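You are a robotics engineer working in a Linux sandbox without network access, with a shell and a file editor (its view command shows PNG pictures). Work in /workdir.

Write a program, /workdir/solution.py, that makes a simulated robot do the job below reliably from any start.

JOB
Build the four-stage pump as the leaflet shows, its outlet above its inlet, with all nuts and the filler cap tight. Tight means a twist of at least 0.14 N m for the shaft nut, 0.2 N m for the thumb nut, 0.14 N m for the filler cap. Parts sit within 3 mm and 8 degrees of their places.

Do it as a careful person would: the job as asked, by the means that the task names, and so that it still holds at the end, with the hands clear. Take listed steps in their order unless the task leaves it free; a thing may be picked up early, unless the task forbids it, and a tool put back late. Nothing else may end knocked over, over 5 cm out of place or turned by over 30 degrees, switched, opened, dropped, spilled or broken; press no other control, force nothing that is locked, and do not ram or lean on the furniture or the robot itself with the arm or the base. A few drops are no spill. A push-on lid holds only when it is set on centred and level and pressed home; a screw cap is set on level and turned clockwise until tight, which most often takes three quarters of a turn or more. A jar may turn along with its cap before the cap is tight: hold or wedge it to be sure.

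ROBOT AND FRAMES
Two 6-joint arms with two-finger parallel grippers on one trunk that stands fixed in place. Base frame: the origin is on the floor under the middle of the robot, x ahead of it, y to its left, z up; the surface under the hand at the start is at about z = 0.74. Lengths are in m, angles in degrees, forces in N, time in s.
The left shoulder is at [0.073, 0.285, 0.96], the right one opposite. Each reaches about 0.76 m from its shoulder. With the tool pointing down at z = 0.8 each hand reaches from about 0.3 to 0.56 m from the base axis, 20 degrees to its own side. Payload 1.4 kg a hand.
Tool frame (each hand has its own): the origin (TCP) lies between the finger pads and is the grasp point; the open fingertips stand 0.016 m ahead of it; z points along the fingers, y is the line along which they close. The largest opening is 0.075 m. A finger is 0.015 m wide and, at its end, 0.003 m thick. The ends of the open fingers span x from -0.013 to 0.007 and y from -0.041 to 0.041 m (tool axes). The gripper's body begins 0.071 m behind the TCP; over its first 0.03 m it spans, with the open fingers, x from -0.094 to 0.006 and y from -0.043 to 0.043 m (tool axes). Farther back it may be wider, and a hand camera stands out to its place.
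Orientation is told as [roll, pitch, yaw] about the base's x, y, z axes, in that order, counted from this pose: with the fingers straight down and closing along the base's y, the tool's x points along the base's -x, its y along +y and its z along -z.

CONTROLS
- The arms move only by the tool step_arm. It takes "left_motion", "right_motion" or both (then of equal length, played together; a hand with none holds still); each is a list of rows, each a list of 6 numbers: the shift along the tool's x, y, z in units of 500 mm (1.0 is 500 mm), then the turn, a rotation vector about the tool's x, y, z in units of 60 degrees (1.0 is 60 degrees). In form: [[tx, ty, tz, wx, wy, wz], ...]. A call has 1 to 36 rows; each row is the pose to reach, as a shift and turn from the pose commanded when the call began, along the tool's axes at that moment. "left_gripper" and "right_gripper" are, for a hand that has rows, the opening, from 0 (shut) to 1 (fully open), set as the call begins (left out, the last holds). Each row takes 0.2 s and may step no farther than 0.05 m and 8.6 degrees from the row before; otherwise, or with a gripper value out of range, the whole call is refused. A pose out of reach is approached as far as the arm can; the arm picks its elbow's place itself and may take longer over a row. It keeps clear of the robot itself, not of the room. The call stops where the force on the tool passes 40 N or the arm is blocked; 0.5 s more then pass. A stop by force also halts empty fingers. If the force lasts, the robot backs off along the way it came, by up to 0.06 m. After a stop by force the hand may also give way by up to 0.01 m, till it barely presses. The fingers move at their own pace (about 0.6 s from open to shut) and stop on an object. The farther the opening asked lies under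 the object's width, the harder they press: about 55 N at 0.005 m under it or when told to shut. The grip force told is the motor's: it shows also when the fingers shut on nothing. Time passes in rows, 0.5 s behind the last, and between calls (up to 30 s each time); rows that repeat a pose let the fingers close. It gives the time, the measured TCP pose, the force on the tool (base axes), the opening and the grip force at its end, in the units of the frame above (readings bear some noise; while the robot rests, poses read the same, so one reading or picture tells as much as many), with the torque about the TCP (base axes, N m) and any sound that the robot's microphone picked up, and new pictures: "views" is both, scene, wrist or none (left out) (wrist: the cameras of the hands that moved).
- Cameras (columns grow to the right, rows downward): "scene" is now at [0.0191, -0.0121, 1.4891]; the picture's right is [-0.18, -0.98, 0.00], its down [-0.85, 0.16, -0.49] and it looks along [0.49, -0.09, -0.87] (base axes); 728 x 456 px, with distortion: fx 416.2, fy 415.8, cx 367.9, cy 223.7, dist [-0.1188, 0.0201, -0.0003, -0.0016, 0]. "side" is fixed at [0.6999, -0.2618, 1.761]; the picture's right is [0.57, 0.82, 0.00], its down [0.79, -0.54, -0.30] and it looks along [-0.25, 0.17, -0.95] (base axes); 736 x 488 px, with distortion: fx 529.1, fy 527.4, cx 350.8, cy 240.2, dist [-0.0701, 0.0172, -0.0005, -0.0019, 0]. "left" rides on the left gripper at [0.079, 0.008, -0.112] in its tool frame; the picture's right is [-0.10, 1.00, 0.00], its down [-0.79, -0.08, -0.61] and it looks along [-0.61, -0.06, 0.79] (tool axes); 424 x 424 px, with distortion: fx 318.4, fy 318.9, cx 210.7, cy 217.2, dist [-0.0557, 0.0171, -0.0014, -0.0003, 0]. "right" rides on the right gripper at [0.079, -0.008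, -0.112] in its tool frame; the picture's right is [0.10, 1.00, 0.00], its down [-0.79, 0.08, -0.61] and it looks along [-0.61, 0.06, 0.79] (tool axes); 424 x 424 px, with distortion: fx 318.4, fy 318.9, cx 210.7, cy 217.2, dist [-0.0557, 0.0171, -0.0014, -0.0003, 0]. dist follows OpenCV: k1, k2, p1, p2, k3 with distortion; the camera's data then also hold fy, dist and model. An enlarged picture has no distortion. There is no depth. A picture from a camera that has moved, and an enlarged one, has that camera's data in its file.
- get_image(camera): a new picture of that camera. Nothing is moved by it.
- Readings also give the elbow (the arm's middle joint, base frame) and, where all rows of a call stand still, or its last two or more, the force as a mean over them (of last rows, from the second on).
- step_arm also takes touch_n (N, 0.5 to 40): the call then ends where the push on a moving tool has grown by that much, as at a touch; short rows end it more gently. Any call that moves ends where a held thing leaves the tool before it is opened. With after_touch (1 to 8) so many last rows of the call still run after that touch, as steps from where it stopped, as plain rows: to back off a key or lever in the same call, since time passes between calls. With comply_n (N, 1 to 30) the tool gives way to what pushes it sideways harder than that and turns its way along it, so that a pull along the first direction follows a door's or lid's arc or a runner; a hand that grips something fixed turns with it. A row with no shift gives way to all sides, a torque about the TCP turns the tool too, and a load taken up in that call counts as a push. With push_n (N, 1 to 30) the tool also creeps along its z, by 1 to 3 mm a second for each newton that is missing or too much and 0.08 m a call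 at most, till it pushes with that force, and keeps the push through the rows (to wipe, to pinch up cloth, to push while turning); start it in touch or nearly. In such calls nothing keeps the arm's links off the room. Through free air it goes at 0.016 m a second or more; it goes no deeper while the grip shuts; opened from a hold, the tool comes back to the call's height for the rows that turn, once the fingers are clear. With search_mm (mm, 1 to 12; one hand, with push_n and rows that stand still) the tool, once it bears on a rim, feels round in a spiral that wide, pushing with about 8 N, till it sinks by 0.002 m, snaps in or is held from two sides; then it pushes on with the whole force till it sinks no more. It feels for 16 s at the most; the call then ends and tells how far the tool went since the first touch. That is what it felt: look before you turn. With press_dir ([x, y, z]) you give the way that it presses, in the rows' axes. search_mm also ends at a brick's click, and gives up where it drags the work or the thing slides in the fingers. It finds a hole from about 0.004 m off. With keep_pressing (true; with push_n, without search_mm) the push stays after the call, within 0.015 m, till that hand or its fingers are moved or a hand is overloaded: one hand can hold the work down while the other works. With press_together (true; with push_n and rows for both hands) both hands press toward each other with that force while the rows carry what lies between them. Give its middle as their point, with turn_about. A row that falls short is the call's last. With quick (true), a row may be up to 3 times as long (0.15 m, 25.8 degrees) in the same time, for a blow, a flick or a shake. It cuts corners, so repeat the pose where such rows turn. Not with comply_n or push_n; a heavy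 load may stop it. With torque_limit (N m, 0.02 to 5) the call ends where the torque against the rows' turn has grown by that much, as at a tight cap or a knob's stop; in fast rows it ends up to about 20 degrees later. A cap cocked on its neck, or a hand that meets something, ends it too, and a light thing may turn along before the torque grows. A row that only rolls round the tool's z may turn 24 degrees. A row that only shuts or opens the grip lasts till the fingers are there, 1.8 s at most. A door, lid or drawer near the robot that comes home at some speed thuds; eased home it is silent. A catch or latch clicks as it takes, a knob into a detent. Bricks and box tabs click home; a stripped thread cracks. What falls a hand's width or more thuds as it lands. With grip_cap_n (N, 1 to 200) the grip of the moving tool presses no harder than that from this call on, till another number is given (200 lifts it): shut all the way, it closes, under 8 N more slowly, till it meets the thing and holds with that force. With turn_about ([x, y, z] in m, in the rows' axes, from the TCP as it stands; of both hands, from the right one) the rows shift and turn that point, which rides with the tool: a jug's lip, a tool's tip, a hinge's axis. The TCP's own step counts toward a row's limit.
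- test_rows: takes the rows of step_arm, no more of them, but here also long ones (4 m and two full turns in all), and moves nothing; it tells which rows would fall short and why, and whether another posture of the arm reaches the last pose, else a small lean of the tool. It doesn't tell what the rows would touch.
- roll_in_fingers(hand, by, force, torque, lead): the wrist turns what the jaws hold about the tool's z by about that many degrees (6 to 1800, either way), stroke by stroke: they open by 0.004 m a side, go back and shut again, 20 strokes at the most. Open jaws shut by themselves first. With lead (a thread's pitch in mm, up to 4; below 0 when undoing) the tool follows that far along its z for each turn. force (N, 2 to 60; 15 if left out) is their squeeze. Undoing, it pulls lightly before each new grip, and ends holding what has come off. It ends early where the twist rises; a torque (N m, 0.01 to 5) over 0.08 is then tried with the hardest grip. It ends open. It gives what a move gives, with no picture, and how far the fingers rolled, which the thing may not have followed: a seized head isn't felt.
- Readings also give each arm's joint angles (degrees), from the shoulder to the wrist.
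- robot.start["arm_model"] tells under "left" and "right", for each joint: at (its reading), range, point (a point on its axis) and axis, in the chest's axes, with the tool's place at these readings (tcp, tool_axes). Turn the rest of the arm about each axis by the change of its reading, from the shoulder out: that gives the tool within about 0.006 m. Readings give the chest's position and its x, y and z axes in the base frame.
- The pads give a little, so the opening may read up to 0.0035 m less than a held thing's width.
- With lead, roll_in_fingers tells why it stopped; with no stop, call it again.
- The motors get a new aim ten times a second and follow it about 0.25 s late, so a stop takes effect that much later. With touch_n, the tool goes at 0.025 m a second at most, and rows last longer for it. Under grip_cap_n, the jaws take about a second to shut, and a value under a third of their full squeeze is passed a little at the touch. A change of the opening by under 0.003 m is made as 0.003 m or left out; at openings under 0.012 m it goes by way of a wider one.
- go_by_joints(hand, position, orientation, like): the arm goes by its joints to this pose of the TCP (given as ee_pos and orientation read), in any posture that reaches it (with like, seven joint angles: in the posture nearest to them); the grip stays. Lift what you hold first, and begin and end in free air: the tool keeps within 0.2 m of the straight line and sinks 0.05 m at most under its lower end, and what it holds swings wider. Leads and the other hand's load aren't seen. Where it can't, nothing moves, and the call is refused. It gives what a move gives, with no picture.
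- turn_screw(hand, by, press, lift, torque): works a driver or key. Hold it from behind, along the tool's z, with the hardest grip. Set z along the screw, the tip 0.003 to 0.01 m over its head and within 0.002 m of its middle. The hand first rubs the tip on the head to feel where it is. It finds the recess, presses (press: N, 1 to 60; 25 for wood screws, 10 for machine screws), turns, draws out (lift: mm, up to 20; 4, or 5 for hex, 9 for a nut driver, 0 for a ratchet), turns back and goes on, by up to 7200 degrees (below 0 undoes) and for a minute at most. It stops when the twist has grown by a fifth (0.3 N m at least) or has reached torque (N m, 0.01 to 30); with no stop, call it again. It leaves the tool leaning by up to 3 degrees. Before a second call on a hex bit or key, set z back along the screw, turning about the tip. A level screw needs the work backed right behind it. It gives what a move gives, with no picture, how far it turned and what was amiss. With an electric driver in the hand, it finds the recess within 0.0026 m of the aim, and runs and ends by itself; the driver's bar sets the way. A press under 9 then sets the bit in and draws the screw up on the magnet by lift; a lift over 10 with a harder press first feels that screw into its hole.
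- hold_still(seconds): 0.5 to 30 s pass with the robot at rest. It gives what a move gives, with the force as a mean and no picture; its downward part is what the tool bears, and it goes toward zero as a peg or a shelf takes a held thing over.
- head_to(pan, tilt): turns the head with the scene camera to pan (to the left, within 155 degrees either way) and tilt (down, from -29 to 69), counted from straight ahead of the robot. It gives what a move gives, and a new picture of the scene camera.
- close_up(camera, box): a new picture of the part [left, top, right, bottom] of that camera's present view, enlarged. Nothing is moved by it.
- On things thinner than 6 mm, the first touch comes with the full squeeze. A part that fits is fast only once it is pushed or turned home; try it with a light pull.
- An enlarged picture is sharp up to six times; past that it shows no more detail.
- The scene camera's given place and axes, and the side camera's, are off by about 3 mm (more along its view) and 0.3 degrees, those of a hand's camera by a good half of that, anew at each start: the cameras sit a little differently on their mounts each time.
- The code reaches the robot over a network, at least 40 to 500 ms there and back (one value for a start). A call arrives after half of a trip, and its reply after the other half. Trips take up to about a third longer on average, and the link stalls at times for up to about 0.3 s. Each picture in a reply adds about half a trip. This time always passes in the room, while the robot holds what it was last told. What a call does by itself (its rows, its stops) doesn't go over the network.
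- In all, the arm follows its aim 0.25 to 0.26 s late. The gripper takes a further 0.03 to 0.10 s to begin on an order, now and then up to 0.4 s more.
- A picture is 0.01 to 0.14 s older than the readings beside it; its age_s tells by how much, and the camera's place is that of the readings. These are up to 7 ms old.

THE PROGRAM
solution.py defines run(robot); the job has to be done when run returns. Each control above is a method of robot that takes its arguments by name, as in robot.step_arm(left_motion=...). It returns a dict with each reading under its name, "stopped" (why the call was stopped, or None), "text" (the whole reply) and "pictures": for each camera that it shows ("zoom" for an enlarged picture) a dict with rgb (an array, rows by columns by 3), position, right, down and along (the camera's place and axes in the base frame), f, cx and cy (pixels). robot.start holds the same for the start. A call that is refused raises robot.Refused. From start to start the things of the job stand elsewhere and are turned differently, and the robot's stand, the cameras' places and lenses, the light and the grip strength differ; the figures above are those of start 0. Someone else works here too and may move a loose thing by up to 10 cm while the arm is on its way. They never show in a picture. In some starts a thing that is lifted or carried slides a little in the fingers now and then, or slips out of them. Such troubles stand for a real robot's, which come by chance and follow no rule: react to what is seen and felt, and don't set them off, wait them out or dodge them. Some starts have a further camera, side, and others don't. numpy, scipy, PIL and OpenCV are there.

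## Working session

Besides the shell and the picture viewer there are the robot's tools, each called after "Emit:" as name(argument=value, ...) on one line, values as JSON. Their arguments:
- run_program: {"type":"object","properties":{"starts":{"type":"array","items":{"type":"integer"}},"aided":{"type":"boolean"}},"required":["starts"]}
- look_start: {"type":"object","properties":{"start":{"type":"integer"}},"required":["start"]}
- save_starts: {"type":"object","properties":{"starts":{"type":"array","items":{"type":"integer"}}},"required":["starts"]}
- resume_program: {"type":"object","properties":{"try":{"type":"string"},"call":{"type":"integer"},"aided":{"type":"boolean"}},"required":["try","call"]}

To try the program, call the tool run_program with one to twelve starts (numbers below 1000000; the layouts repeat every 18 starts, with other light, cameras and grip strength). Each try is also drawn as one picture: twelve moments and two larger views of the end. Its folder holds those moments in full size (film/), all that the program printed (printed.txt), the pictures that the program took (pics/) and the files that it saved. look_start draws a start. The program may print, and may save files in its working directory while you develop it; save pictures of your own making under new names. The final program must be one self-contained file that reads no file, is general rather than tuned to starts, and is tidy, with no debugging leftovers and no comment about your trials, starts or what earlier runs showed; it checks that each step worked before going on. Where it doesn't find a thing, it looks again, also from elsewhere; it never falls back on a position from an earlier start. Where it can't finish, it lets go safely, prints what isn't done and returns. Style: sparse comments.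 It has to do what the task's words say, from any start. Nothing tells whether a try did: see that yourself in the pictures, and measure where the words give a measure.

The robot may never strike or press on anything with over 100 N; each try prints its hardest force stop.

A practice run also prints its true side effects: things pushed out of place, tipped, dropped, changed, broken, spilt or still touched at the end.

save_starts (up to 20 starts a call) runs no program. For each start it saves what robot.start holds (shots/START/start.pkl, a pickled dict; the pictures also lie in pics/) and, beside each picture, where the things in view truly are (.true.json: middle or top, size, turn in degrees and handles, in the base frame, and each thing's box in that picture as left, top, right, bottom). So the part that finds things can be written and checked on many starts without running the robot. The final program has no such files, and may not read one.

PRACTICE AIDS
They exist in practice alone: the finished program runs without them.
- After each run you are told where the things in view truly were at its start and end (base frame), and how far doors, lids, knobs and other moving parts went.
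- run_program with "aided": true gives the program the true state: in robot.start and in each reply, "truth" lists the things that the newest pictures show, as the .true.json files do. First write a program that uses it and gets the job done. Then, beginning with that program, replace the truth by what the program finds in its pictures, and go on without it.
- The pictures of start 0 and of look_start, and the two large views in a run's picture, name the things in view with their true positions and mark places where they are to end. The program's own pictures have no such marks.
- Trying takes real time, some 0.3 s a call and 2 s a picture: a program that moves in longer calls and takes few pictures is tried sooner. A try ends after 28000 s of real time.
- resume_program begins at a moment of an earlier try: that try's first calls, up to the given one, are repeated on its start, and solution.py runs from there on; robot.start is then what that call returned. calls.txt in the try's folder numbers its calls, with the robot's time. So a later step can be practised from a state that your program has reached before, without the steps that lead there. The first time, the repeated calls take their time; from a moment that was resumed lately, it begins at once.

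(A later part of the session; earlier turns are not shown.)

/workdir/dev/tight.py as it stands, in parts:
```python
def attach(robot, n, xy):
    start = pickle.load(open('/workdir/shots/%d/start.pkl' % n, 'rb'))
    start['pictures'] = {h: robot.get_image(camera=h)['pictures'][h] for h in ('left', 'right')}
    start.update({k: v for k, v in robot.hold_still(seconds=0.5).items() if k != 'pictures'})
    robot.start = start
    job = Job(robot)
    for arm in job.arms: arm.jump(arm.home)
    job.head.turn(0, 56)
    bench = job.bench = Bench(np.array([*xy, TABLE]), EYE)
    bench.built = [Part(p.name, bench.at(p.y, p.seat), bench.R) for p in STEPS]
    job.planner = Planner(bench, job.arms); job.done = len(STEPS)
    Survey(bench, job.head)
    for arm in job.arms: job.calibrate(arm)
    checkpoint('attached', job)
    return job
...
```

Emit:
run_program(starts=[342,343,344,345,346,347,348,349,350,351,352,359])

```text
start 342: the program ran to its end; ended at 2104 s after 1300 calls; force stops 0; side effects: none; picture: runs/048_start342/film.png
truly, at the start (base frame, m): shaft seal middle [0.38, -0.22, 0.749], turned -79.0 degrees; impeller middle [0.674, -0.286, 0.746], turned -144.0 degrees; shaft sleeve middle [0.39, -0.271, 0.75], turned -79.0 degrees; diffuser middle [0.345, -0.001, 0.754], turned -63.0 degrees; impeller middle [0.548, -0.261, 0.746], turned 38.0 degrees; shaft sleeve middle [0.401, -0.323, 0.75], turned -79.0 degrees; diffuser middle [0.522, 0.19, 0.754], turned 155.0 degrees; impeller middle [0.608, -0.175, 0.746], turned 96.0 degrees; shaft sleeve middle [0.411, -0.375, 0.75], turned -79.0 degrees; diffuser middle [0.513, 0.092, 0.754], turned -82.0 degrees; impeller middle [0.589, -0.388, 0.746], turned 178.0 degrees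; diffuser middle [0.639, 0.125, 0.754], turned 162.0 degrees; outlet head middle [0.349, 0.169, 0.76], turned -122.0 degrees; rod collar middle [0.326, -0.23, 0.748], turned -79.0 degrees; rod collar middle [0.336, -0.282, 0.748], turned -79.0 degrees; shaft nut middle [0.422, -0.427, 0.751], turned -79.0 degrees
truly, at the end (base frame, m): shaft seal middle [0.49, -0.05, 0.791], turned -95.0 degrees; impeller middle [0.49, -0.05, 0.875], turned -157.0 degrees; shaft sleeve middle [0.49, -0.05, 0.815], turned -86.0 degrees; diffuser middle [0.49, -0.05, 0.806], turned -109.0 degrees; impeller middle [0.49, -0.05, 0.803], turned 88.0 degrees; shaft sleeve middle [0.49, -0.05, 0.839], turned -70.0 degrees; diffuser middle [0.49, -0.05, 0.854], turned 178.0 degrees; impeller middle [0.49, -0.05, 0.851], turned 86.0 degrees; shaft sleeve middle [0.49, -0.05, 0.863], turned -66.0 degrees; diffuser middle [0.49, -0.051, 0.83], turned -125.0 degrees; impeller middle [0.49, -0.05, 0.827], turned -93.0 degrees; diffuser middle [0.49, -0.05, 0.878], turned -179.0 degrees; outlet head middle [0.482, -0.05, 0.908], turned -92.0 degrees; rod collar middle [0.492, 0.0, 0.916], turned -31.0 degrees; rod collar middle [0.489, -0.1, 0.916], turned -94.0 degrees; thumb nut middle [0.492, 0.0, 0.927], turned -86.0 degrees

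start 343: the program ran to its end; ended at 2299 s after 1451 calls; force stops 0; side effects: none; picture: runs/048_start343/film.png
truly, at the start (base frame, m): shaft seal middle [0.391, -0.181, 0.749], turned -85.0 degrees; impeller middle [0.568, -0.205, 0.746], turned -156.0 degrees; shaft sleeve middle [0.396, -0.233, 0.75], turned -85.0 degrees; diffuser middle [0.39, 0.383, 0.754], turned -40.0 degrees; impeller middle [0.604, -0.007, 0.746], turned 23.0 degrees; shaft sleeve middle [0.4, -0.286, 0.75], turned -85.0 degrees; diffuser middle [0.481, 0.247, 0.754], turned -103.0 degrees; impeller middle [0.358, -0.024, 0.746], turned 153.0 degrees; shaft sleeve middle [0.404, -0.339, 0.75], turned -85.0 degrees; diffuser middle [0.601, 0.207, 0.754], turned 73.0 degrees; impeller middle [0.622, -0.303, 0.746], turned 113.0 degrees; diffuser middle [0.541, 0.411, 0.754], turned -68.0 degrees; outlet head middle [0.356, 0.223, 0.76], turned -126.0 degrees; rod collar middle [0.336, -0.185, 0.748], turned -85.0 degrees; rod collar middle [0.341, -0.238, 0.748], turned -85.0 degrees; shaft nut middle [0.409, -0.392, 0.751], turned -85.0 degrees
truly, at the end (base frame, m): shaft seal middle [0.49, 0.0, 0.791], turned -107.0 degrees; impeller middle [0.49, 0.0, 0.851], turned -155.0 degrees; shaft sleeve middle [0.49, 0.0, 0.839], turned -94.0 degrees; diffuser middle [0.49, 0.0, 0.854], turned -27.0 degrees; impeller middle [0.49, 0.0, 0.875], turned -37.0 degrees; shaft sleeve middle [0.49, -0.001, 0.815], turned -92.0 degrees; diffuser middle [0.49, 0.0, 0.806], turned -89.0 degrees; impeller middle [0.49, 0.0, 0.803], turned -152.0 degrees; shaft sleeve middle [0.49, 0.0, 0.863], turned -17.0 degrees; diffuser middle [0.49, 0.0, 0.83], turned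 82.0 degrees; impeller middle [0.49, 0.0, 0.827], turned 87.0 degrees; diffuser middle [0.49, 0.0, 0.878], turned -144.0 degrees; outlet head middle [0.482, 0.0, 0.908], turned -93.0 degrees; rod collar middle [0.492, 0.05, 0.916], turned -35.0 degrees; rod collar middle [0.488, -0.05, 0.916], turned -105.0 degrees; shaft nut middle [0.49, 0.0, 0.888], turned -106.0 degrees

start 344: the program ran to its end; ended at 2443 s after 1332 calls; force stops 0; side effects: none; picture: runs/048_start344/film.png
truly, at the start (base frame, m): shaft seal middle [0.392, -0.102, 0.749], turned -97.0 degrees; impeller middle [0.528, -0.309, 0.746], turned 138.0 degrees; shaft sleeve middle [0.386, -0.154, 0.75], turned -97.0 degrees; diffuser middle [0.607, 0.069, 0.754], turned 36.0 degrees; impeller middle [0.58, -0.104, 0.746], turned -177.0 degrees; shaft sleeve middle [0.38, -0.207, 0.75], turned -97.0 degrees; diffuser middle [0.521, 0.368, 0.754], turned -73.0 degrees; impeller middle [0.326, 0.048, 0.746], turned -7.0 degrees; shaft sleeve middle [0.373, -0.26, 0.75], turned -97.0 degrees; diffuser middle [0.749, 0.331, 0.754], turned -72.0 degrees; impeller middle [0.523, -0.233, 0.746], turned 87.0 degrees; diffuser middle [0.592, 0.19, 0.754], turned 82.0 degrees; outlet head middle [0.376, 0.231, 0.76], turned 143.0 degrees; rod collar middle [0.338, -0.095, 0.748], turned -97.0 degrees; rod collar middle [0.331, -0.148, 0.748], turned -97.0 degrees; shaft nut middle [0.367, -0.312, 0.751], turned -97.0 degrees
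truly, at the end (base frame, m): shaft seal middle [0.49, 0.05, 0.791], turned -53.0 degrees; impeller middle [0.49, 0.05, 0.875], turned 143.0 degrees; shaft sleeve middle [0.49, 0.05, 0.815], turned -45.0 degrees; diffuser middle [0.49, 0.05, 0.854], turned 78.0 degrees; impeller middle [0.49, 0.05, 0.827], turned 146.0 degrees; shaft sleeve middle [0.49, 0.049, 0.863], turned -103.0 degrees; diffuser middle [0.49, 0.05, 0.806], turned -81.0 degrees; impeller middle [0.49, 0.05, 0.803], turned -32.0 degrees; shaft sleeve middle [0.49, 0.05, 0.839], turned -101.0 degrees; diffuser middle [0.49, 0.05, 0.878], turned -64.0 degrees; impeller middle [0.49, 0.05, 0.851], turned 85.0 degrees; diffuser middle [0.49, 0.05, 0.83], turned 94.0 degrees; outlet head middle [0.482, 0.05, 0.908], turned -92.0 degrees; rod collar middle [0.492, 0.1, 0.916], turned -56.0 degrees; rod collar middle [0.489, 0.0, 0.916], turned -52.0 degrees; shaft nut middle [0.49, 0.05, 0.888], turned -137.0 degrees

start 345: the program ran to its end; ended at 2188 s after 1348 calls; force stops 0; side effects: none; picture: runs/048_start345/film.png
truly, at the start (base frame, m): shaft seal middle [0.391, -0.051, 0.749], turned -88.0 degrees; impeller middle [0.344, 0.05, 0.746], turned 39.0 degrees; shaft sleeve middle [0.393, -0.104, 0.75], turned -88.0 degrees; diffuser middle [0.598, 0.103, 0.754], turned -172.0 degrees; impeller middle [0.517, -0.332, 0.746], turned 83.0 degrees; shaft sleeve middle [0.395, -0.157, 0.75], turned -88.0 degrees; diffuser middle [0.504, 0.48, 0.754], turned 64.0 degrees; impeller middle [0.602, 0.018, 0.746], turned 15.0 degrees; shaft sleeve middle [0.397, -0.21, 0.75], turned -88.0 degrees; diffuser middle [0.376, 0.144, 0.754], turned 119.0 degrees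; impeller middle [0.638, -0.124, 0.746], turned 85.0 degrees; diffuser middle [0.458, 0.289, 0.754], turned -51.0 degrees; outlet head middle [0.312, 0.368, 0.76], turned 147.0 degrees; rod collar middle [0.336, -0.053, 0.748], turned -88.0 degrees; rod collar middle [0.338, -0.106, 0.748], turned -88.0 degrees; shaft nut middle [0.398, -0.263, 0.751], turned -88.0 degrees
truly, at the end (base frame, m): shaft seal middle [0.49, 0.1, 0.791], turned -45.0 degrees; impeller middle [0.49, 0.1, 0.803], turned 28.0 degrees; shaft sleeve middle [0.49, 0.1, 0.815], turned -41.0 degrees; diffuser middle [0.491, 0.101, 0.878], turned 161.0 degrees; impeller middle [0.49, 0.1, 0.827], turned 87.0 degrees; shaft sleeve middle [0.49, 0.1, 0.863], turned -39.0 degrees; diffuser middle [0.491, 0.101, 0.83], turned 37.0 degrees; impeller middle [0.49, 0.1, 0.875], turned 83.0 degrees; shaft sleeve middle [0.49, 0.1, 0.839], turned -36.0 degrees; diffuser middle [0.49, 0.101, 0.854], turned 77.0 degrees; impeller middle [0.49, 0.1, 0.851], turned 85.0 degrees; diffuser middle [0.49, 0.1, 0.806], turned -53.0 degrees; outlet head middle [0.482, 0.1, 0.908], turned -92.0 degrees; rod collar middle [0.492, 0.15, 0.916], turned -48.0 degrees; rod collar middle [0.489, 0.05, 0.916], turned -42.0 degrees; shaft nut middle [0.49, 0.1, 0.888], turned -123.0 degrees

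start 346: the program ran to its end; ended at 2597 s after 1449 calls; force stops 0; side effects: none; picture: runs/048_start346/film.png
truly, at the start (base frame, m): shaft seal middle [0.478, -0.044, 0.749], turned -88.0 degrees; impeller middle [0.335, 0.171, 0.746], turned 124.0 degrees; shaft sleeve middle [0.479, -0.097, 0.75], turned -88.0 degrees; diffuser middle [0.548, 0.411, 0.754], turned 89.0 degrees; impeller middle [0.287, -0.248, 0.746], turned -170.0 degrees; shaft sleeve middle [0.481, -0.15, 0.75], turned -88.0 degrees; diffuser middle [0.318, 0.332, 0.754], turned 67.0 degrees; impeller middle [0.6, 0.188, 0.746], turned 98.0 degrees; shaft sleeve middle [0.482, -0.203, 0.75], turned -88.0 degrees; diffuser middle [0.345, 0.052, 0.754], turned -33.0 degrees; impeller middle [0.617, 0.044, 0.746], turned 179.0 degrees; diffuser middle [0.672, 0.359, 0.754], turned -111.0 degrees; outlet head middle [0.45, 0.286, 0.76], turned -23.0 degrees; rod collar middle [0.423, -0.046, 0.748], turned -88.0 degrees; rod collar middle [0.424, -0.099, 0.748], turned -88.0 degrees; shaft nut middle [0.484, -0.256, 0.751], turned -88.0 degrees
truly, at the end (base frame, m): shaft seal middle [0.49, 0.1, 0.791], turned -80.0 degrees; impeller middle [0.49, 0.1, 0.803], turned 88.0 degrees; shaft sleeve middle [0.49, 0.1, 0.815], turned -62.0 degrees; diffuser middle [0.49, 0.1, 0.83], turned 76.0 degrees; impeller middle [0.49, 0.1, 0.851], turned -95.0 degrees; shaft sleeve middle [0.49, 0.1, 0.839], turned -48.0 degrees; diffuser middle [0.49, 0.1, 0.854], turned -26.0 degrees; impeller middle [0.49, 0.1, 0.827], turned 28.0 degrees; shaft sleeve middle [0.49, 0.1, 0.863], turned -85.0 degrees; diffuser middle [0.49, 0.1, 0.806], turned 6.0 degrees; impeller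 middle [0.49, 0.1, 0.875], turned 143.0 degrees; diffuser middle [0.491, 0.1, 0.878], turned -118.0 degrees; outlet head middle [0.482, 0.1, 0.908], turned -92.0 degrees; rod collar middle [0.492, 0.15, 0.916], turned -53.0 degrees; rod collar middle [0.489, 0.05, 0.916], turned -48.0 degrees; shaft nut middle [0.49, 0.1, 0.888], turned -106.0 degrees

start 347: the program ran to its end; ended at 2493 s after 1389 calls; force stops 0; side effects: none; picture: runs/048_start347/film.png
truly, at the start (base frame, m): shaft seal middle [0.381, -0.015, 0.749], turned -85.0 degrees; impeller middle [0.641, 0.141, 0.746], turned 40.0 degrees; shaft sleeve middle [0.386, -0.067, 0.75], turned -85.0 degrees; diffuser middle [0.618, 0.544, 0.754], turned -167.0 degrees; impeller middle [0.564, 0.032, 0.746], turned 5.0 degrees; shaft sleeve middle [0.391, -0.12, 0.75], turned -85.0 degrees; diffuser middle [0.645, 0.43, 0.754], turned 76.0 degrees; impeller middle [0.637, 0.034, 0.746], turned 78.0 degrees; shaft sleeve middle [0.396, -0.173, 0.75], turned -85.0 degrees; diffuser middle [0.446, 0.311, 0.754], turned 5.0 degrees; impeller middle [0.611, -0.045, 0.746], turned 115.0 degrees; diffuser middle [0.394, 0.425, 0.754], turned -60.0 degrees; outlet head middle [0.331, 0.226, 0.76], turned 64.0 degrees; rod collar middle [0.326, -0.02, 0.748], turned -85.0 degrees; rod collar middle [0.331, -0.073, 0.748], turned -85.0 degrees; shaft nut middle [0.401, -0.226, 0.751], turned -85.0 degrees
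truly, at the end (base frame, m): shaft seal middle [0.49, 0.15, 0.791], turned -46.0 degrees; impeller middle [0.49, 0.15, 0.851], turned 85.0 degrees; shaft sleeve middle [0.49, 0.15, 0.815], turned -36.0 degrees; diffuser middle [0.491, 0.15, 0.878], turned 166.0 degrees; impeller middle [0.49, 0.15, 0.827], turned -33.0 degrees; shaft sleeve middle [0.49, 0.15, 0.839], turned -39.0 degrees; diffuser middle [0.491, 0.15, 0.854], turned 59.0 degrees; impeller middle [0.49, 0.15, 0.875], turned 83.0 degrees; shaft sleeve middle [0.49, 0.15, 0.863], turned -36.0 degrees; diffuser middle [0.49, 0.15, 0.806], turned 3.0 degrees; impeller middle [0.49, 0.15, 0.803], turned 88.0 degrees; diffuser middle [0.491, 0.15, 0.83], turned -53.0 degrees; outlet head middle [0.482, 0.15, 0.908], turned -92.0 degrees; rod collar middle [0.492, 0.2, 0.916], turned -43.0 degrees; rod collar middle [0.489, 0.1, 0.916], turned -37.0 degrees; thumb nut middle [0.492, 0.2, 0.927], turned -26.0 degrees

start 348: the program ran to its end; ended at 2459 s after 1351 calls; force stops 0; side effects: none; picture: runs/048_start348/film.png
truly, at the start (base frame, m): shaft seal middle [0.435, -0.132, 0.749], turned -94.0 degrees; impeller middle [0.609, -0.064, 0.746], turned -83.0 degrees; shaft sleeve middle [0.431, -0.185, 0.75], turned -94.0 degrees; diffuser middle [0.51, 0.296, 0.754], turned -83.0 degrees; impeller middle [0.543, -0.275, 0.746], turned -43.0 degrees; shaft sleeve middle [0.427, -0.238, 0.75], turned -94.0 degrees; diffuser middle [0.361, 0.143, 0.754], turned 180.0 degrees; impeller middle [0.613, 0.022, 0.746], turned 146.0 degrees; shaft sleeve middle [0.423, -0.291, 0.75], turned -94.0 degrees; diffuser middle [0.46, 0.211, 0.754], turned -164.0 degrees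; impeller middle [0.565, 0.18, 0.746], turned -17.0 degrees; diffuser middle [0.639, 0.326, 0.754], turned -36.0 degrees; outlet head middle [0.364, 0.354, 0.76], turned -153.0 degrees; rod collar middle [0.381, -0.128, 0.748], turned -94.0 degrees; rod collar middle [0.377, -0.181, 0.748], turned -94.0 degrees; shaft nut middle [0.419, -0.344, 0.751], turned -94.0 degrees
truly, at the end (base frame, m): shaft seal middle [0.49, 0.05, 0.791], turned -47.0 degrees; impeller middle [0.49, 0.05, 0.851], turned -94.0 degrees; shaft sleeve middle [0.49, 0.05, 0.815], turned -38.0 degrees; diffuser middle [0.49, 0.051, 0.83], turned -92.0 degrees; impeller middle [0.49, 0.05, 0.827], turned -33.0 degrees; shaft sleeve middle [0.49, 0.05, 0.863], turned -95.0 degrees; diffuser middle [0.49, 0.051, 0.854], turned 142.0 degrees; impeller middle [0.49, 0.05, 0.875], turned -157.0 degrees; shaft sleeve middle [0.49, 0.05, 0.839], turned -88.0 degrees; diffuser middle [0.49, 0.051, 0.806], turned -156.0 degrees; impeller middle [0.49, 0.05, 0.803], turned -92.0 degrees; diffuser middle [0.49, 0.051, 0.878], turned -93.0 degrees; outlet head middle [0.482, 0.05, 0.908], turned -92.0 degrees; rod collar middle [0.492, 0.1, 0.916], turned -60.0 degrees; rod collar middle [0.489, 0.0, 0.916], turned -43.0 degrees; shaft nut middle [0.49, 0.05, 0.888], turned -131.0 degrees

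start 349: the program ran to its end; ended at 2134 s after 1237 calls; force stops 0; side effects: none; picture: runs/048_start349/film.png
truly, at the start (base frame, m): shaft seal middle [0.285, -0.036, 0.749], turned -88.0 degrees; impeller middle [0.403, -0.049, 0.746], turned -103.0 degrees; shaft sleeve middle [0.287, -0.088, 0.75], turned -88.0 degrees; diffuser middle [0.525, 0.22, 0.754], turned -175.0 degrees; impeller middle [0.454, -0.204, 0.746], turned -126.0 degrees; shaft sleeve middle [0.289, -0.141, 0.75], turned -88.0 degrees; diffuser middle [0.439, 0.388, 0.754], turned -100.0 degrees; impeller middle [0.487, -0.084, 0.746], turned 0.0 degrees; shaft sleeve middle [0.291, -0.194, 0.75], turned -88.0 degrees; diffuser middle [0.272, 0.468, 0.754], turned -4.0 degrees; impeller middle [0.497, 0.054, 0.746], turned -150.0 degrees; diffuser middle [0.528, 0.388, 0.754], turned -6.0 degrees; outlet head middle [0.223, 0.29, 0.76], turned -37.0 degrees; rod collar middle [0.23, -0.037, 0.748], turned -88.0 degrees; rod collar middle [0.232, -0.09, 0.748], turned -88.0 degrees; shaft nut middle [0.293, -0.247, 0.751], turned -88.0 degrees
truly, at the end (base frame, m): shaft seal middle [0.39, 0.15, 0.791], turned -25.0 degrees; impeller middle [0.39, 0.15, 0.803], turned -152.0 degrees; shaft sleeve middle [0.39, 0.15, 0.815], turned -31.0 degrees; diffuser middle [0.39, 0.15, 0.854], turned 138.0 degrees; impeller middle [0.39, 0.15, 0.875], turned -97.0 degrees; shaft sleeve middle [0.39, 0.15, 0.839], turned -33.0 degrees; diffuser middle [0.389, 0.15, 0.806], turned -116.0 degrees; impeller middle [0.39, 0.15, 0.851], turned 25.0 degrees; shaft sleeve middle [0.39, 0.15, 0.863], turned -29.0 degrees; diffuser middle [0.39, 0.15, 0.878], turned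 -121.0 degrees; impeller middle [0.39, 0.15, 0.827], turned 147.0 degrees; diffuser middle [0.389, 0.15, 0.83], turned -15.0 degrees; outlet head middle [0.382, 0.15, 0.908], turned -92.0 degrees; rod collar middle [0.389, 0.1, 0.916], turned -6.0 degrees; rod collar middle [0.392, 0.2, 0.916], turned -6.0 degrees; shaft nut middle [0.39, 0.15, 0.888], turned -66.0 degrees

start 350: the program ran to its end; ended at 2603 s after 1603 calls; force stops 1, the hardest at 40 N; side effects: none; picture: runs/048_start350/film.png
truly, at the start (base frame, m): shaft seal middle [0.527, -0.122, 0.749], turned -93.0 degrees; impeller middle [0.685, -0.139, 0.746], turned 148.0 degrees; shaft sleeve middle [0.523, -0.175, 0.75], turned -93.0 degrees; diffuser middle [0.659, 0.218, 0.754], turned -31.0 degrees; impeller middle [0.618, -0.243, 0.746], turned -174.0 degrees; shaft sleeve middle [0.52, -0.228, 0.75], turned -93.0 degrees; diffuser middle [0.429, 0.116, 0.754], turned -5.0 degrees; impeller middle [0.481, -0.027, 0.746], turned 123.0 degrees; shaft sleeve middle [0.517, -0.281, 0.75], turned -93.0 degrees; diffuser middle [0.573, 0.336, 0.754], turned -47.0 degrees; impeller middle [0.737, -0.278, 0.746], turned -41.0 degrees; diffuser middle [0.712, 0.402, 0.754], turned -122.0 degrees; outlet head middle [0.459, 0.295, 0.76], turned -73.0 degrees; rod collar middle [0.472, -0.119, 0.748], turned -93.0 degrees; rod collar middle [0.469, -0.172, 0.748], turned -93.0 degrees; shaft nut middle [0.514, -0.334, 0.751], turned -93.0 degrees
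truly, at the end (base frame, m): shaft seal middle [0.59, 0.05, 0.791], turned -64.0 degrees; impeller middle [0.59, 0.05, 0.875], turned -157.0 degrees; shaft sleeve middle [0.59, 0.05, 0.815], turned -57.0 degrees; diffuser middle [0.59, 0.05, 0.854], turned -36.0 degrees; impeller middle [0.59, 0.05, 0.827], turned -94.0 degrees; shaft sleeve middle [0.59, 0.05, 0.863], turned -92.0 degrees; diffuser middle [0.59, 0.05, 0.806], turned 18.0 degrees; impeller middle [0.59, 0.05, 0.803], turned 147.0 degrees; shaft sleeve middle [0.59, 0.05, 0.839], turned -84.0 degrees; diffuser middle [0.59, 0.05, 0.83], turned -55.0 degrees; impeller middle [0.59, 0.05, 0.851], turned -35.0 degrees; diffuser middle [0.591, 0.05, 0.878], turned -133.0 degrees; outlet head middle [0.582, 0.05, 0.908], turned -92.0 degrees; rod collar middle [0.592, 0.1, 0.916], turned -57.0 degrees; rod collar middle [0.589, 0.0, 0.916], turned -94.0 degrees; shaft nut middle [0.59, 0.05, 0.888], turned -138.0 degrees

start 351: the program ran to its end; ended at 2300 s after 1439 calls; force stops 0; side effects: none; picture: runs/048_start351/film.png
truly, at the start (base frame, m): shaft seal middle [0.481, -0.108, 0.749], turned -82.0 degrees; impeller middle [0.629, -0.137, 0.746], turned -109.0 degrees; shaft sleeve middle [0.489, -0.16, 0.75], turned -82.0 degrees; diffuser middle [0.494, 0.224, 0.754], turned -47.0 degrees; impeller middle [0.425, 0.001, 0.746], turned 96.0 degrees; shaft sleeve middle [0.496, -0.212, 0.75], turned -82.0 degrees; diffuser middle [0.656, 0.222, 0.754], turned -166.0 degrees; impeller middle [0.656, 0.049, 0.746], turned 123.0 degrees; shaft sleeve middle [0.504, -0.265, 0.75], turned -82.0 degrees; diffuser middle [0.387, 0.09, 0.754], turned 119.0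 degrees; impeller middle [0.663, -0.252, 0.746], turned -63.0 degrees; diffuser middle [0.761, 0.316, 0.754], turned 72.0 degrees; outlet head middle [0.491, 0.356, 0.76], turned 63.0 degrees; rod collar middle [0.427, -0.115, 0.748], turned -82.0 degrees; rod collar middle [0.434, -0.168, 0.748], turned -82.0 degrees; shaft nut middle [0.512, -0.317, 0.751], turned -82.0 degrees
truly, at the end (base frame, m): shaft seal middle [0.54, 0.05, 0.791], turned -40.0 degrees; impeller middle [0.54, 0.05, 0.827], turned -33.0 degrees; shaft sleeve middle [0.54, 0.049, 0.815], turned -47.0 degrees; diffuser middle [0.54, 0.049, 0.83], turned -36.0 degrees; impeller middle [0.54, 0.05, 0.803], turned 147.0 degrees; shaft sleeve middle [0.54, 0.05, 0.863], turned -83.0 degrees; diffuser middle [0.54, 0.05, 0.854], turned -163.0 degrees; impeller middle [0.54, 0.05, 0.875], turned -157.0 degrees; shaft sleeve middle [0.54, 0.05, 0.839], turned -81.0 degrees; diffuser middle [0.54, 0.049, 0.806], turned 153.0 degrees; impeller middle [0.54, 0.05, 0.851], turned 26.0 degrees; diffuser middle [0.54, 0.05, 0.878], turned 78.0 degrees; outlet head middle [0.532, 0.05, 0.908], turned -92.0 degrees; rod collar middle [0.542, 0.1, 0.916], turned -44.0 degrees; rod collar middle [0.539, 0.0, 0.916], turned -90.0 degrees; shaft nut middle [0.54, 0.05, 0.888], turned -119.0 degrees

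start 352: the program ran to its end; ended at 2174 s after 1273 calls; force stops 0; side effects: none; picture: runs/048_start352/film.png
truly, at the start (base frame, m): shaft seal middle [0.388, -0.035, 0.749], turned -91.0 degrees; impeller middle [0.326, 0.212, 0.746], turned 96.0 degrees; shaft sleeve middle [0.386, -0.088, 0.75], turned -91.0 degrees; diffuser middle [0.645, 0.094, 0.754], turned 165.0 degrees; impeller middle [0.502, -0.211, 0.746], turned 143.0 degrees; shaft sleeve middle [0.385, -0.141, 0.75], turned -91.0 degrees; diffuser middle [0.542, 0.234, 0.754], turned -14.0 degrees; impeller middle [0.599, -0.077, 0.746], turned -5.0 degrees; shaft sleeve middle [0.384, -0.194, 0.75], turned -91.0 degrees; diffuser middle [0.651, 0.445, 0.754], turned -73.0 degrees; impeller middle [0.622, -0.226, 0.746], turned -65.0 degrees; diffuser middle [0.535, 0.411, 0.754], turned 122.0 degrees; outlet head middle [0.355, 0.324, 0.76], turned -67.0 degrees; rod collar middle [0.333, -0.034, 0.748], turned -91.0 degrees; rod collar middle [0.331, -0.087, 0.748], turned -91.0 degrees; shaft nut middle [0.382, -0.247, 0.751], turned -91.0 degrees
truly, at the end (base frame, m): shaft seal middle [0.49, 0.1, 0.791], turned -47.0 degrees; impeller middle [0.49, 0.1, 0.803], turned 29.0 degrees; shaft sleeve middle [0.49, 0.1, 0.815], turned -45.0 degrees; diffuser middle [0.49, 0.1, 0.878], turned 134.0 degrees; impeller middle [0.49, 0.1, 0.875], turned 83.0 degrees; shaft sleeve middle [0.49, 0.1, 0.839], turned -47.0 degrees; diffuser middle [0.49, 0.099, 0.83], turned -15.0 degrees; impeller middle [0.49, 0.1, 0.827], turned -33.0 degrees; shaft sleeve middle [0.49, 0.1, 0.863], turned -44.0 degrees; diffuser middle [0.49, 0.099, 0.854], turned -89.0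 degrees; impeller middle [0.49, 0.1, 0.851], turned -95.0 degrees; diffuser middle [0.49, 0.1, 0.806], turned 110.0 degrees; outlet head middle [0.481, 0.1, 0.908], turned -92.0 degrees; rod collar middle [0.488, 0.05, 0.916], turned -59.0 degrees; rod collar middle [0.491, 0.15, 0.916], turned -29.0 degrees; shaft nut middle [0.49, 0.1, 0.888], turned -70.0 degrees

start 359: the program ran to its end; ended at 2380 s after 1514 calls; force stops 0; side effects: none; picture: runs/048_start359/film.png
truly, at the start (base frame, m): shaft seal middle [0.493, -0.044, 0.749], turned -97.0 degrees; impeller middle [0.686, 0.242, 0.746], turned 64.0 degrees; shaft sleeve middle [0.487, -0.096, 0.75], turned -97.0 degrees; diffuser middle [0.568, 0.287, 0.754], turned -155.0 degrees; impeller middle [0.623, -0.256, 0.746], turned -103.0 degrees; shaft sleeve middle [0.481, -0.149, 0.75], turned -97.0 degrees; diffuser middle [0.457, 0.368, 0.754], turned 43.0 degrees; impeller middle [0.611, -0.135, 0.746], turned 1.0 degrees; shaft sleeve middle [0.475, -0.202, 0.75], turned -97.0 degrees; diffuser middle [0.585, 0.414, 0.754], turned -35.0 degrees; impeller middle [0.757, -0.169, 0.746], turned 155.0 degrees; diffuser middle [0.653, -0.042, 0.754], turned -178.0 degrees; outlet head middle [0.416, 0.101, 0.76], turned -31.0 degrees; rod collar middle [0.439, -0.037, 0.748], turned -97.0 degrees; rod collar middle [0.433, -0.09, 0.748], turned -97.0 degrees; shaft nut middle [0.468, -0.254, 0.751], turned -97.0 degrees
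truly, at the end (base frame, m): shaft seal middle [0.59, 0.1, 0.791], turned -63.0 degrees; impeller middle [0.59, 0.1, 0.851], turned 83.0 degrees; shaft sleeve middle [0.59, 0.1, 0.815], turned -62.0 degrees; diffuser middle [0.59, 0.101, 0.83], turned -156.0 degrees; impeller middle [0.59, 0.1, 0.803], turned -32.0 degrees; shaft sleeve middle [0.59, 0.1, 0.839], turned -65.0 degrees; diffuser middle [0.59, 0.1, 0.806], turned 32.0 degrees; impeller middle [0.59, 0.1, 0.827], turned 86.0 degrees; shaft sleeve middle [0.59, 0.1, 0.863], turned -65.0 degrees; diffuser middle [0.59, 0.101, 0.854], turned -52.0 degrees; impeller middle [0.59, 0.1, 0.875], turned 144.0 degrees; diffuser middle [0.59, 0.1, 0.878], turned -115.0 degrees; outlet head middle [0.582, 0.1, 0.908], turned -92.0 degrees; rod collar middle [0.592, 0.15, 0.916], turned -55.0 degrees; rod collar middle [0.589, 0.05, 0.916], turned -64.0 degrees; shaft nut middle [0.59, 0.1, 0.888], turned -106.0 degrees
```

```bash
cd /workdir; for d in runs/048_*; do echo "$d: $(cat $d/printed.txt | head -3)"; done; cat /tmp/ends.py; python3 /tmp/ends.py '048_*'; grep -n -i "force\|stopp" runs/048_start350/calls.txt | head; ls runs/048_start350 runs/048_start350/film; head -5 runs/048_start350/calls.txt
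```

```text
runs/048_start342: 
runs/048_start343: 
runs/048_start344: 
runs/048_start345: 
runs/048_start346: 
runs/048_start347: 
runs/048_start348: 
runs/048_start349: 
runs/048_start350: 
runs/048_start351: 
runs/048_start352: 
runs/048_start359: 
import sys,glob,cv2,numpy as np,os
T=[]
for d in sorted(glob.glob('/workdir/runs/'+sys.argv[1])):
    P=sorted(glob.glob(d+'/pics/*zoom.png'),key=lambda p:int(os.path.basename(p).split('_')[0]))
    im=cv2.imread(P[-1]); h,w=im.shape[:2]; im=im[:,w//2-h*3//8:w//2+h*3//8]
    im=cv2.resize(im,(330,440),interpolation=cv2.INTER_AREA); cv2.putText(im,d.split('start')[-1],(5,20),0,.7,(0,0,255),2); T.append(im)
while len(T)%4: T.append(T[0]*0)
cv2.imwrite('/tmp/m.png',np.vstack([np.hstack(T[i:i+4]) for i in range(0,len(T),4)]))
runs/048_start350:
calls.txt
film
film.png
pics
printed.txt
solution.py

runs/048_start350/film:
00_0s.png
01_46s.png
02_138s.png
03_214s.png
04_414s.png
05_634s.png
06_872s.png
07_1078s.png
08_1482s.png
09_1829s.png
10_2373s.png
11_2603s.png
1 1.1 s go_by_joints
2 2.5 s go_by_joints
3 3.6 s head_to
4 3.9 s close_up
5 4.1 s close_up
```

View /tmp/m.png

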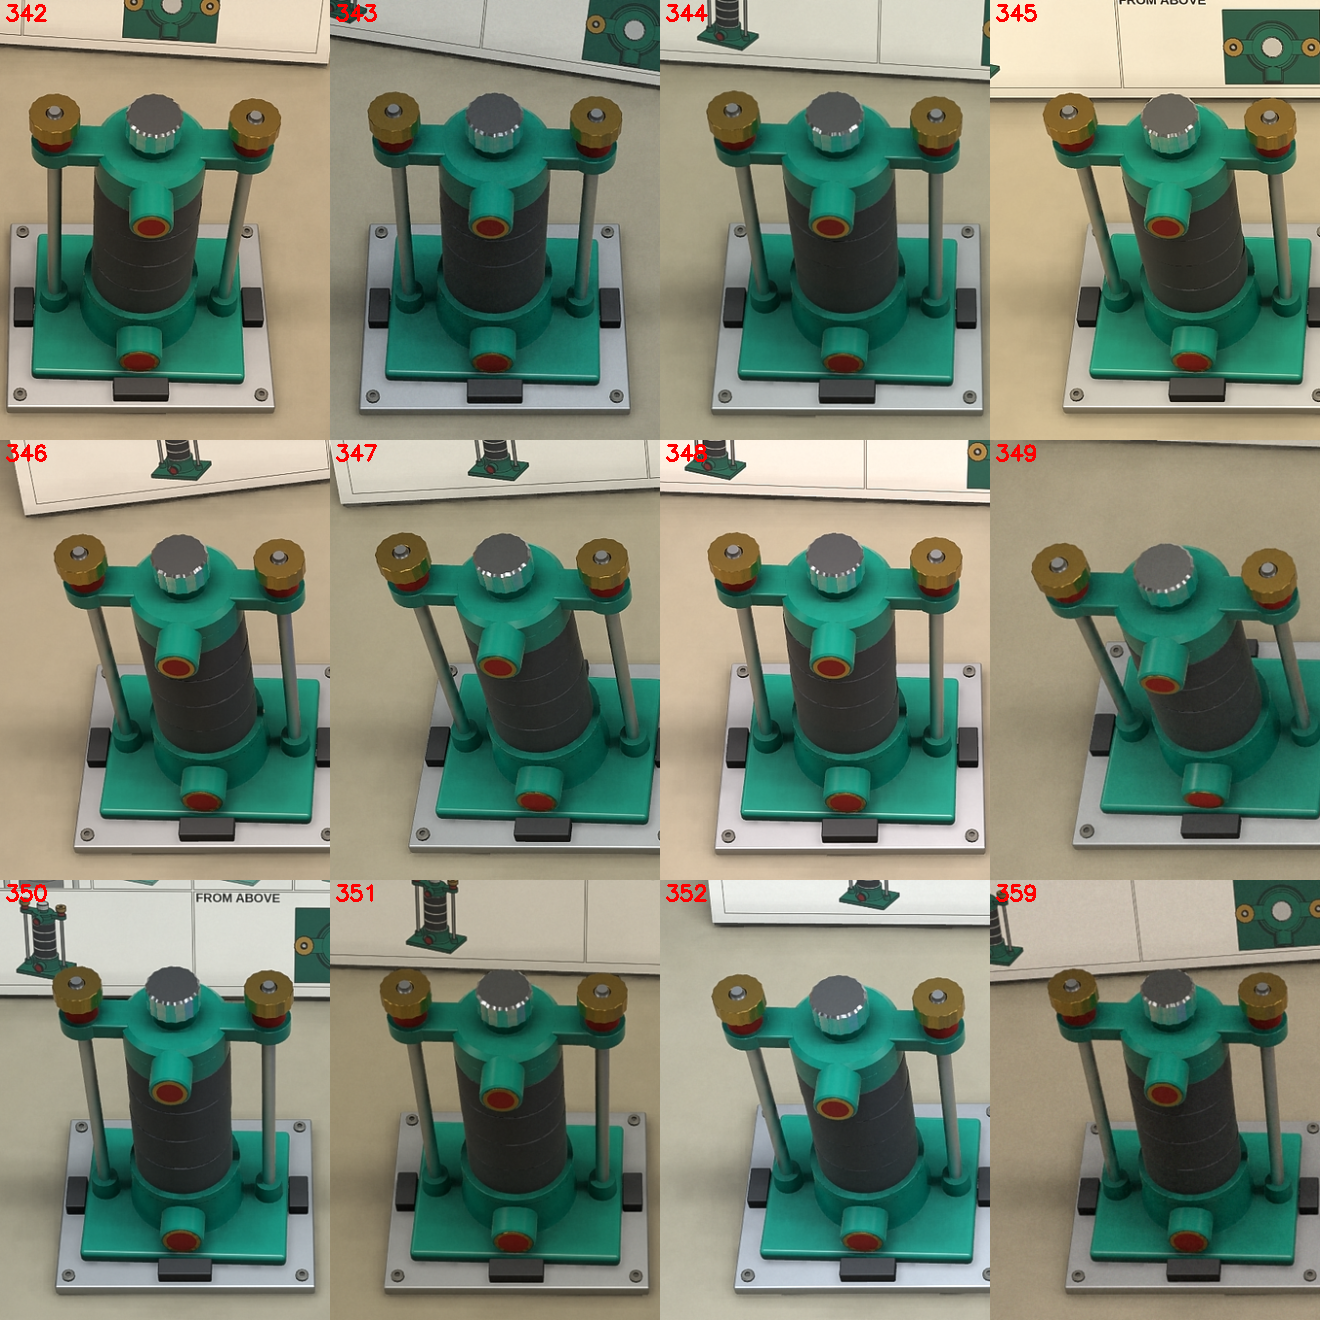

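```bash
cd /workdir; for d in runs/048_*; do echo "$d: $(grep go_by $d/calls.txt | awk '{printf "%s ", $1}')"; done; ls runs/048_start350/pics | wc -l; ls runs/048_start350/pics | head -8; grep -c head_to runs/048_*/calls.txt
```

```text
runs/048_start342: 1 2 598 1071 1266 
runs/048_start343: 1 2 750 1237 1417 
runs/048_start344: 1 2 657 1094 1298 
runs/048_start345: 1 2 653 1114 1314 
runs/048_start346: 1 2 736 1211 1415 
runs/048_start347: 1 2 358 709 1157 1355 
runs/048_start348: 1 2 668 1097 1317 
runs/048_start349: 1 2 613 1025 1203 
runs/048_start350: 1 2 585 867 1369 1569 
runs/048_start351: 1 2 761 1197 1405 
runs/048_start352: 1 2 616 1073 1239 
runs/048_start359: 1 2 812 1291 1480 
692
000_left.json
000_left.png
000_right.json
000_right.png
000_scene.json
000_scene.png
000_side.json
000_side.png
runs/048_start342/calls.txt:1
runs/048_start343/calls.txt:1
runs/048_start344/calls.txt:1
runs/048_start345/calls.txt:1
runs/048_start346/calls.txt:1
runs/048_start347/calls.txt:1
runs/048_start348/calls.txt:1
runs/048_start349/calls.txt:1
runs/048_start350/calls.txt:1
runs/048_start351/calls.txt:1
runs/048_start352/calls.txt:1
runs/048_start359/calls.txt:1
```

View /workdir/runs/048_start350/film.png

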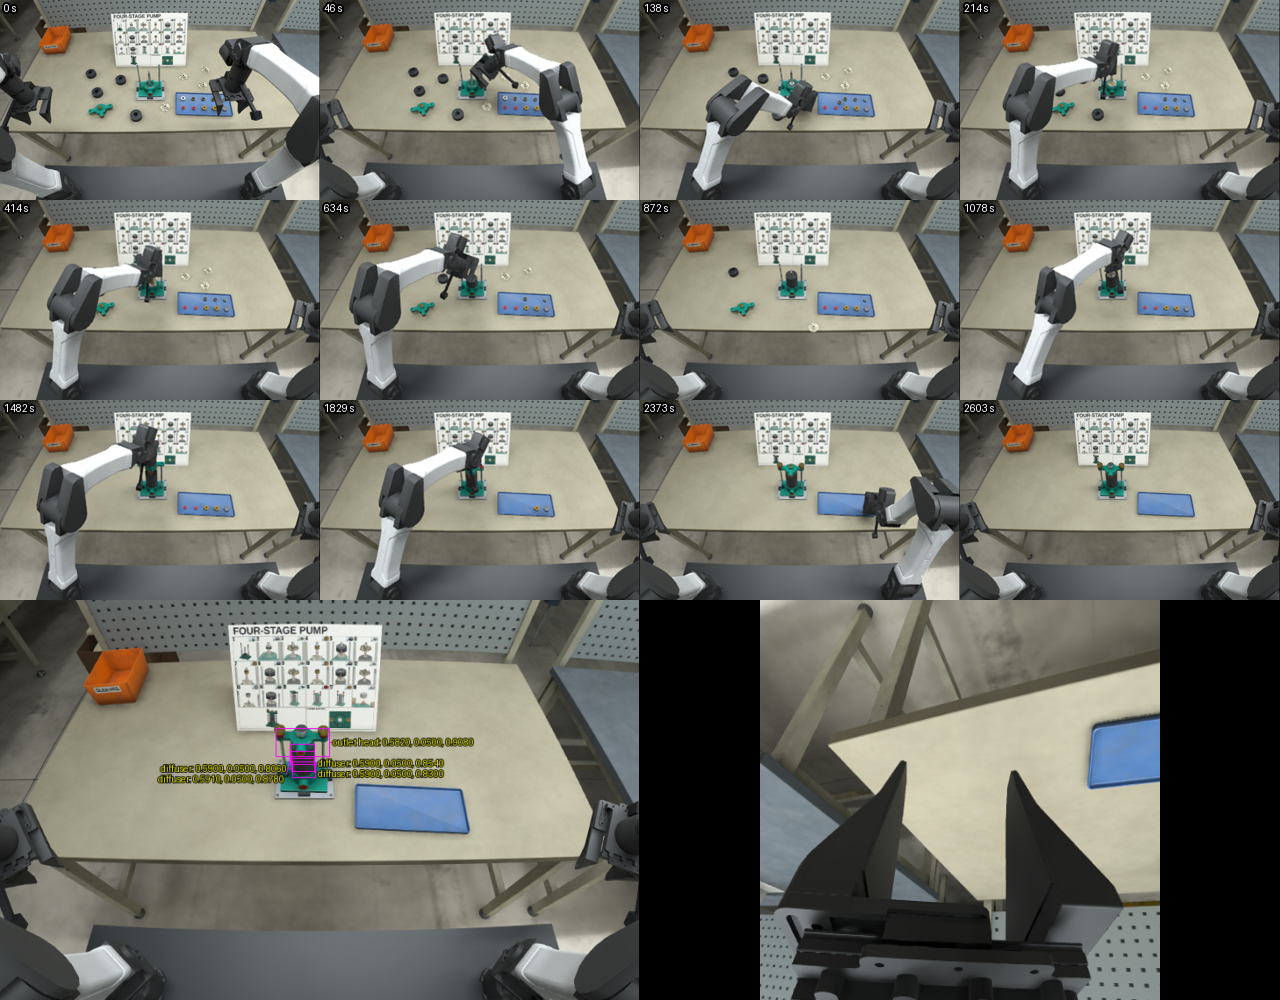

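```bash
cd /workdir; sed -n 555,600p runs/048_start350/calls.txt | awk '{printf "%s:%s:%s  ", $1,$2,$4}'; echo; sed -n 335,362p runs/048_start347/calls.txt | awk '{printf "%s:%s:%s  ", $1,$2,$4}'; echo; python3 - <<'E'
import glob,os,cv2,numpy as np,json
def sheet(d,calls,out):
    C=[l.split() for l in open(d+'/calls.txt')]
    pics=[c for c in C if c[3] in('close_up','head_to','get_image')]
    P=sorted(glob.glob(d+'/pics/*.png'),key=lambda p:int(os.path.basename(p).split('_')[0]))[4:]
    print(len(pics),len(P),P[:3])
    T=[]
    for c,p in zip(pics,P):
        if calls[0]<=int(c[0])<=calls[1]:
            im=cv2.imread(p); s=320/max(im.shape[:2]); im=cv2.resize(im,None,fx=s,fy=s,interpolation=cv2.INTER_AREA)
            t=np.zeros((320,320,3),np.uint8); t[:im.shape[0],:im.shape[1]]=im; cv2.putText(t,c[0],(5,20),0,.7,(0,0,255),2); T.append(t)
    while len(T)%4: T.append(T[0]*0)
    cv2.imwrite(out,np.vstack([np.hstack(T[i:i+4]) for i in range(0,len(T),4)]))
sheet('/workdir/runs/048_start350',(540,600),'/tmp/a.png')
E
sed -n 45,177p src/f_plan.py
```

```text
555:825.7:step_arm  556:827.0:step_arm  557:828.4:step_arm  558:829.4:step_arm  559:832.4:step_arm  560:832.5:close_up  561:832.8:close_up  562:836.4:step_arm  563:836.5:close_up  564:836.8:close_up  565:843.2:step_arm  566:843.3:close_up  567:844.5:step_arm  568:846.4:step_arm  569:846.5:close_up  570:849.3:step_arm  571:851.0:step_arm  572:852.2:step_arm  573:853.4:step_arm  574:854.4:step_arm  575:856.2:step_arm  576:859.7:step_arm  577:859.8:close_up  578:861.3:step_arm  579:862.5:step_arm  580:863.8:step_arm  581:865.0:step_arm  582:865.8:step_arm  583:867.4:step_arm  584:871.3:step_arm  585:872.1:go_by_joints  586:872.2:close_up  587:872.5:close_up  588:877.8:step_arm  589:877.9:close_up  590:879.1:step_arm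  591:881.0:step_arm  592:881.1:close_up  593:882.8:step_arm  594:884.2:step_arm  595:885.6:step_arm  596:886.6:step_arm  597:888.2:step_arm  598:891.7:step_arm  599:891.8:close_up  600:892.0:close_up  
335:526.4:step_arm  336:528.1:step_arm  337:529.5:step_arm  338:531.1:step_arm  339:532.3:step_arm  340:535.4:step_arm  341:535.7:close_up  342:536.2:close_up  343:539.6:step_arm  344:539.8:close_up  345:540.3:close_up  346:543.7:step_arm  347:543.9:close_up  348:545.2:step_arm  349:547.4:step_arm  350:547.7:close_up  351:549.6:step_arm  352:551.4:step_arm  353:553.0:step_arm  354:554.8:step_arm  355:556.9:step_arm  356:558.1:step_arm  357:560.7:step_arm  358:561.7:go_by_joints  359:563.0:step_arm  360:563.3:close_up  361:563.8:close_up  362:564.4:close_up  
342 342 ['/workdir/runs/048_start350/pics/003_scene.png', '/workdir/runs/048_start350/pics/004_zoom.png', '/workdir/runs/048_start350/pics/005_zoom.png']
        self.headings = bench.yaw + HEADINGS
        self.start_afresh()

    def start_afresh(self):
        self.last, self.failed, self.setbacks = None, [], 0

    def shun_last(self):
        """Makes grips like the last one dearer and strokes shorter, so that the next try differs."""
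        self.failed, self.last = self.failed + [self.last] * bool(self.last), None
        self.setbacks += 1

    def grip_costs(self, arm, part, spot=None):
        """Cost of having the fingers round a part where it stands, or at another spot."""
        t = part.t if spot is None else spot
        askew = self.headings - bearing(t - arm.link.base)
        near = np.abs(askew) < (80 if part.name == "head" else 65)
        p, R = grasp_pose(part.name, t, self.headings[near], LEANS)
        cost = np.full((len(LEANS), len(askew)), np.inf)
        cost[:, near] = self.bench.strain(arm, p, R, part.size.opening, part)
        cost[:, near] += 4 * (arm.margin(p + (part.size.height + 0.005) * UP, R) < 0.5)
        return cost + (askew / 50) ** 2

    def place_costs(self, arm, place):
        """Cost of bringing a part onto its post, and the height down to which the hand can take it."""
        size, bench = KINDS[place.name], self.bench
        lowest = np.full((len(LEANS), len(HEADINGS)), np.inf)
        going = np.ones(lowest.shape, bool) & (np.abs(self.headings - bearing(bench.t - arm.link.base)) < 70)
        strains = []
        for z in np.linspace(place.entry + HOVER, place.rest, 3 + int((place.entry - place.rest) / 0.012)):
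            strain = np.full(lowest.shape, np.inf)
            p, R = grasp_pose(place.name, bench.at(place.y, z), self.headings, LEANS)
            strain[going] = bench.strain(arm, p[going], R[going], size.release, least=0.001)
            needed = z > place.entry - 0.035
            going &= strain < (np.inf if needed else 3.2)
            lowest[going] = z
            if needed:
                strains.append(strain)
        fall = (lowest - place.rest) * (250 if place.name == "diffuser" else 50)
        return 2 * np.mean(strains, axis=0) + fall + (HEADINGS / 45) ** 2, lowest

    def pairing(self, arm, part, first, second, turn):
        """The best lean, and headings at both ends that turn the part by as much as asked."""
        cost = first[:, :, None] + second[:, None, :] + np.maximum(LEANS - 20, 3 * (20 - LEANS))[..., None] / 40
        for plan in self.failed:
            if plan.arm is arm:
                apart = ((LEANS[..., None] - plan.lean) / 10) ** 2 + ((self.headings[:, None] - plan.pick) / 20) ** 2
                cost = cost + 2 * np.exp(-apart)
        turns = HEADINGS - HEADINGS[:, None]
        excess = np.zeros(turns.shape) if turn is None else wrap(turns - turn, part.size.period)
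        cost[:, np.abs(excess) > 2.501] = np.inf
        i, j, k = np.unravel_index(cost.argmin(), cost.shape)
        return SimpleNamespace(cost=cost[i, j, k], arm=arm, part=part, lean=LEANS[i, 0], turn=turn, cell=(i, k),
                               pick=self.headings[j] + excess[j, k], place=self.headings[k], spot=None)

    def turn_for(self, part, place):
        return None if place.yaw is None else self.bench.yaw + place.yaw - part.yaw

    def direct(self, place, parts, arms):
        """The best way of one of these parts straight to its place."""
        plans = []
        for arm in arms:
            costs, lowest = self.place_costs(arm, place)
            for part in parts:
                plans.append(self.pairing(arm, part, self.grip_costs(arm, part), costs, self.turn_for(part, place)))
                plans[-1].lowest = lowest[plans[-1].cell]
        return min(plans, key=by_cost)

    def free_spots(self, part):
        """Roomy places on the table near the robot."""
        bench = self.bench
        x, y = np.meshgrid(np.arange(0.36, 0.58, 0.03), np.arange(-0.33, 0.34, 0.03))
        spots = np.c_[x.ravel(), y.ravel(), np.full(x.size, bench.level)]
        room = gaps(spots, np.ptp(part.outline(), axis=0)[:2].max() / 2, bench.blocks(part) + bench.tray + bench.walls)
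        chosen = []
        for k in np.argsort(-room.clip(max=0.06) + 0.05 * np.linalg.norm(spots - bench.t + [0.05, 0, 0], axis=1)):
            if room[k] > 0.02 and all(np.linalg.norm(spots[k] - other) > 0.055 for other in chosen):
                chosen.append(spots[k])
        return chosen[:14]

    def staged(self, place, part):
        """The best first leg of a way that sets the part down and takes it anew."""
        picks = {arm: self.grip_costs(arm, part) for arm in self.arms}
        places = {arm: self.place_costs(arm, place)[0] for arm in self.arms}
        whole = self.turn_for(part, place) if part.name == "head" else None
        best, least = None, np.inf
        for spot in self.free_spots(part):
            there = {arm: self.grip_costs(arm, part, spot) for arm in self.arms}
            for turn in [None] if whole is None else np.arange(-120, 121, 30.0):
                rest = None if whole is None else whole - turn
                first = min((self.pairing(arm, part, picks[arm], there[arm], turn) for arm in self.arms), key=by_cost)
                second = min((self.pairing(arm, part, there[arm], places[arm], rest) for arm in self.arms), key=by_cost)
                if first.cost + second.cost < least:
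                    best, least, first.spot = first, first.cost + second.cost, spot
        return best, least

    def best(self, place, parts):
        plan = self.direct(place, parts, self.arms)
        least = plan.cost - 1.5
        for part in parts if plan.cost > 7 else []:
            leg, total = self.staged(place, part)
            if total < least:
                plan, least = leg, total
        return plan

    def refined(self, plan, place):
        """The plan made anew for the part as the hand's camera has found it."""
        arm, part = plan.arm, plan.part
        if plan.spot is None:
            return self.direct(place, [part], [arm])
        leg = self.pairing(arm, part, self.grip_costs(arm, part), self.grip_costs(arm, part, plan.spot), plan.turn)
        leg.spot = plan.spot
        return leg

    def turning_room(self, arm, place, leans):
        """Which headings leave room for the hand all the way down a thread."""
        free = True
        for z, margin in ((place.rest + 0.02, 0.5), (place.rest + 0.003, 3), (place.seat, 3)):
            p, R = grasp_pose(place.name, self.bench.at(place.y, z), self.headings, leans)
            gap = self.bench.clearance(arm, p + 0.003 * UP, R, KINDS[place.name].opening)
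            free = free & (arm.margin(p, R) > margin) & (gap > 0.005)
        return free

    def strokes(self, place, at_hand, span):
        """The arm and lean with the most room for turning a nut, and the headings of a stroke of at most this span."""
        options = []
        for arm in self.arms:
            for lean, free in zip(LEANS[:, 0], self.turning_room(arm, place, LEANS)):
                first, last = self.headings[list(longest_run(free))]
                middle = np.clip(self.bench.yaw, first + 75, last - 75) if last - first > 150 else (first + last) / 2
                half = min(last - first, 150) / 2 * max(0.85 ** self.setbacks, 0.6)
                merit = 2 * half * (1 if arm is at_hand else 0.75) - abs(lean - 20)
                options.append((merit, arm, lean, middle + min(half, span / 2), middle - min(half, span / 2)))
        return max(options, key=lambda option: option[0])[1:]
```

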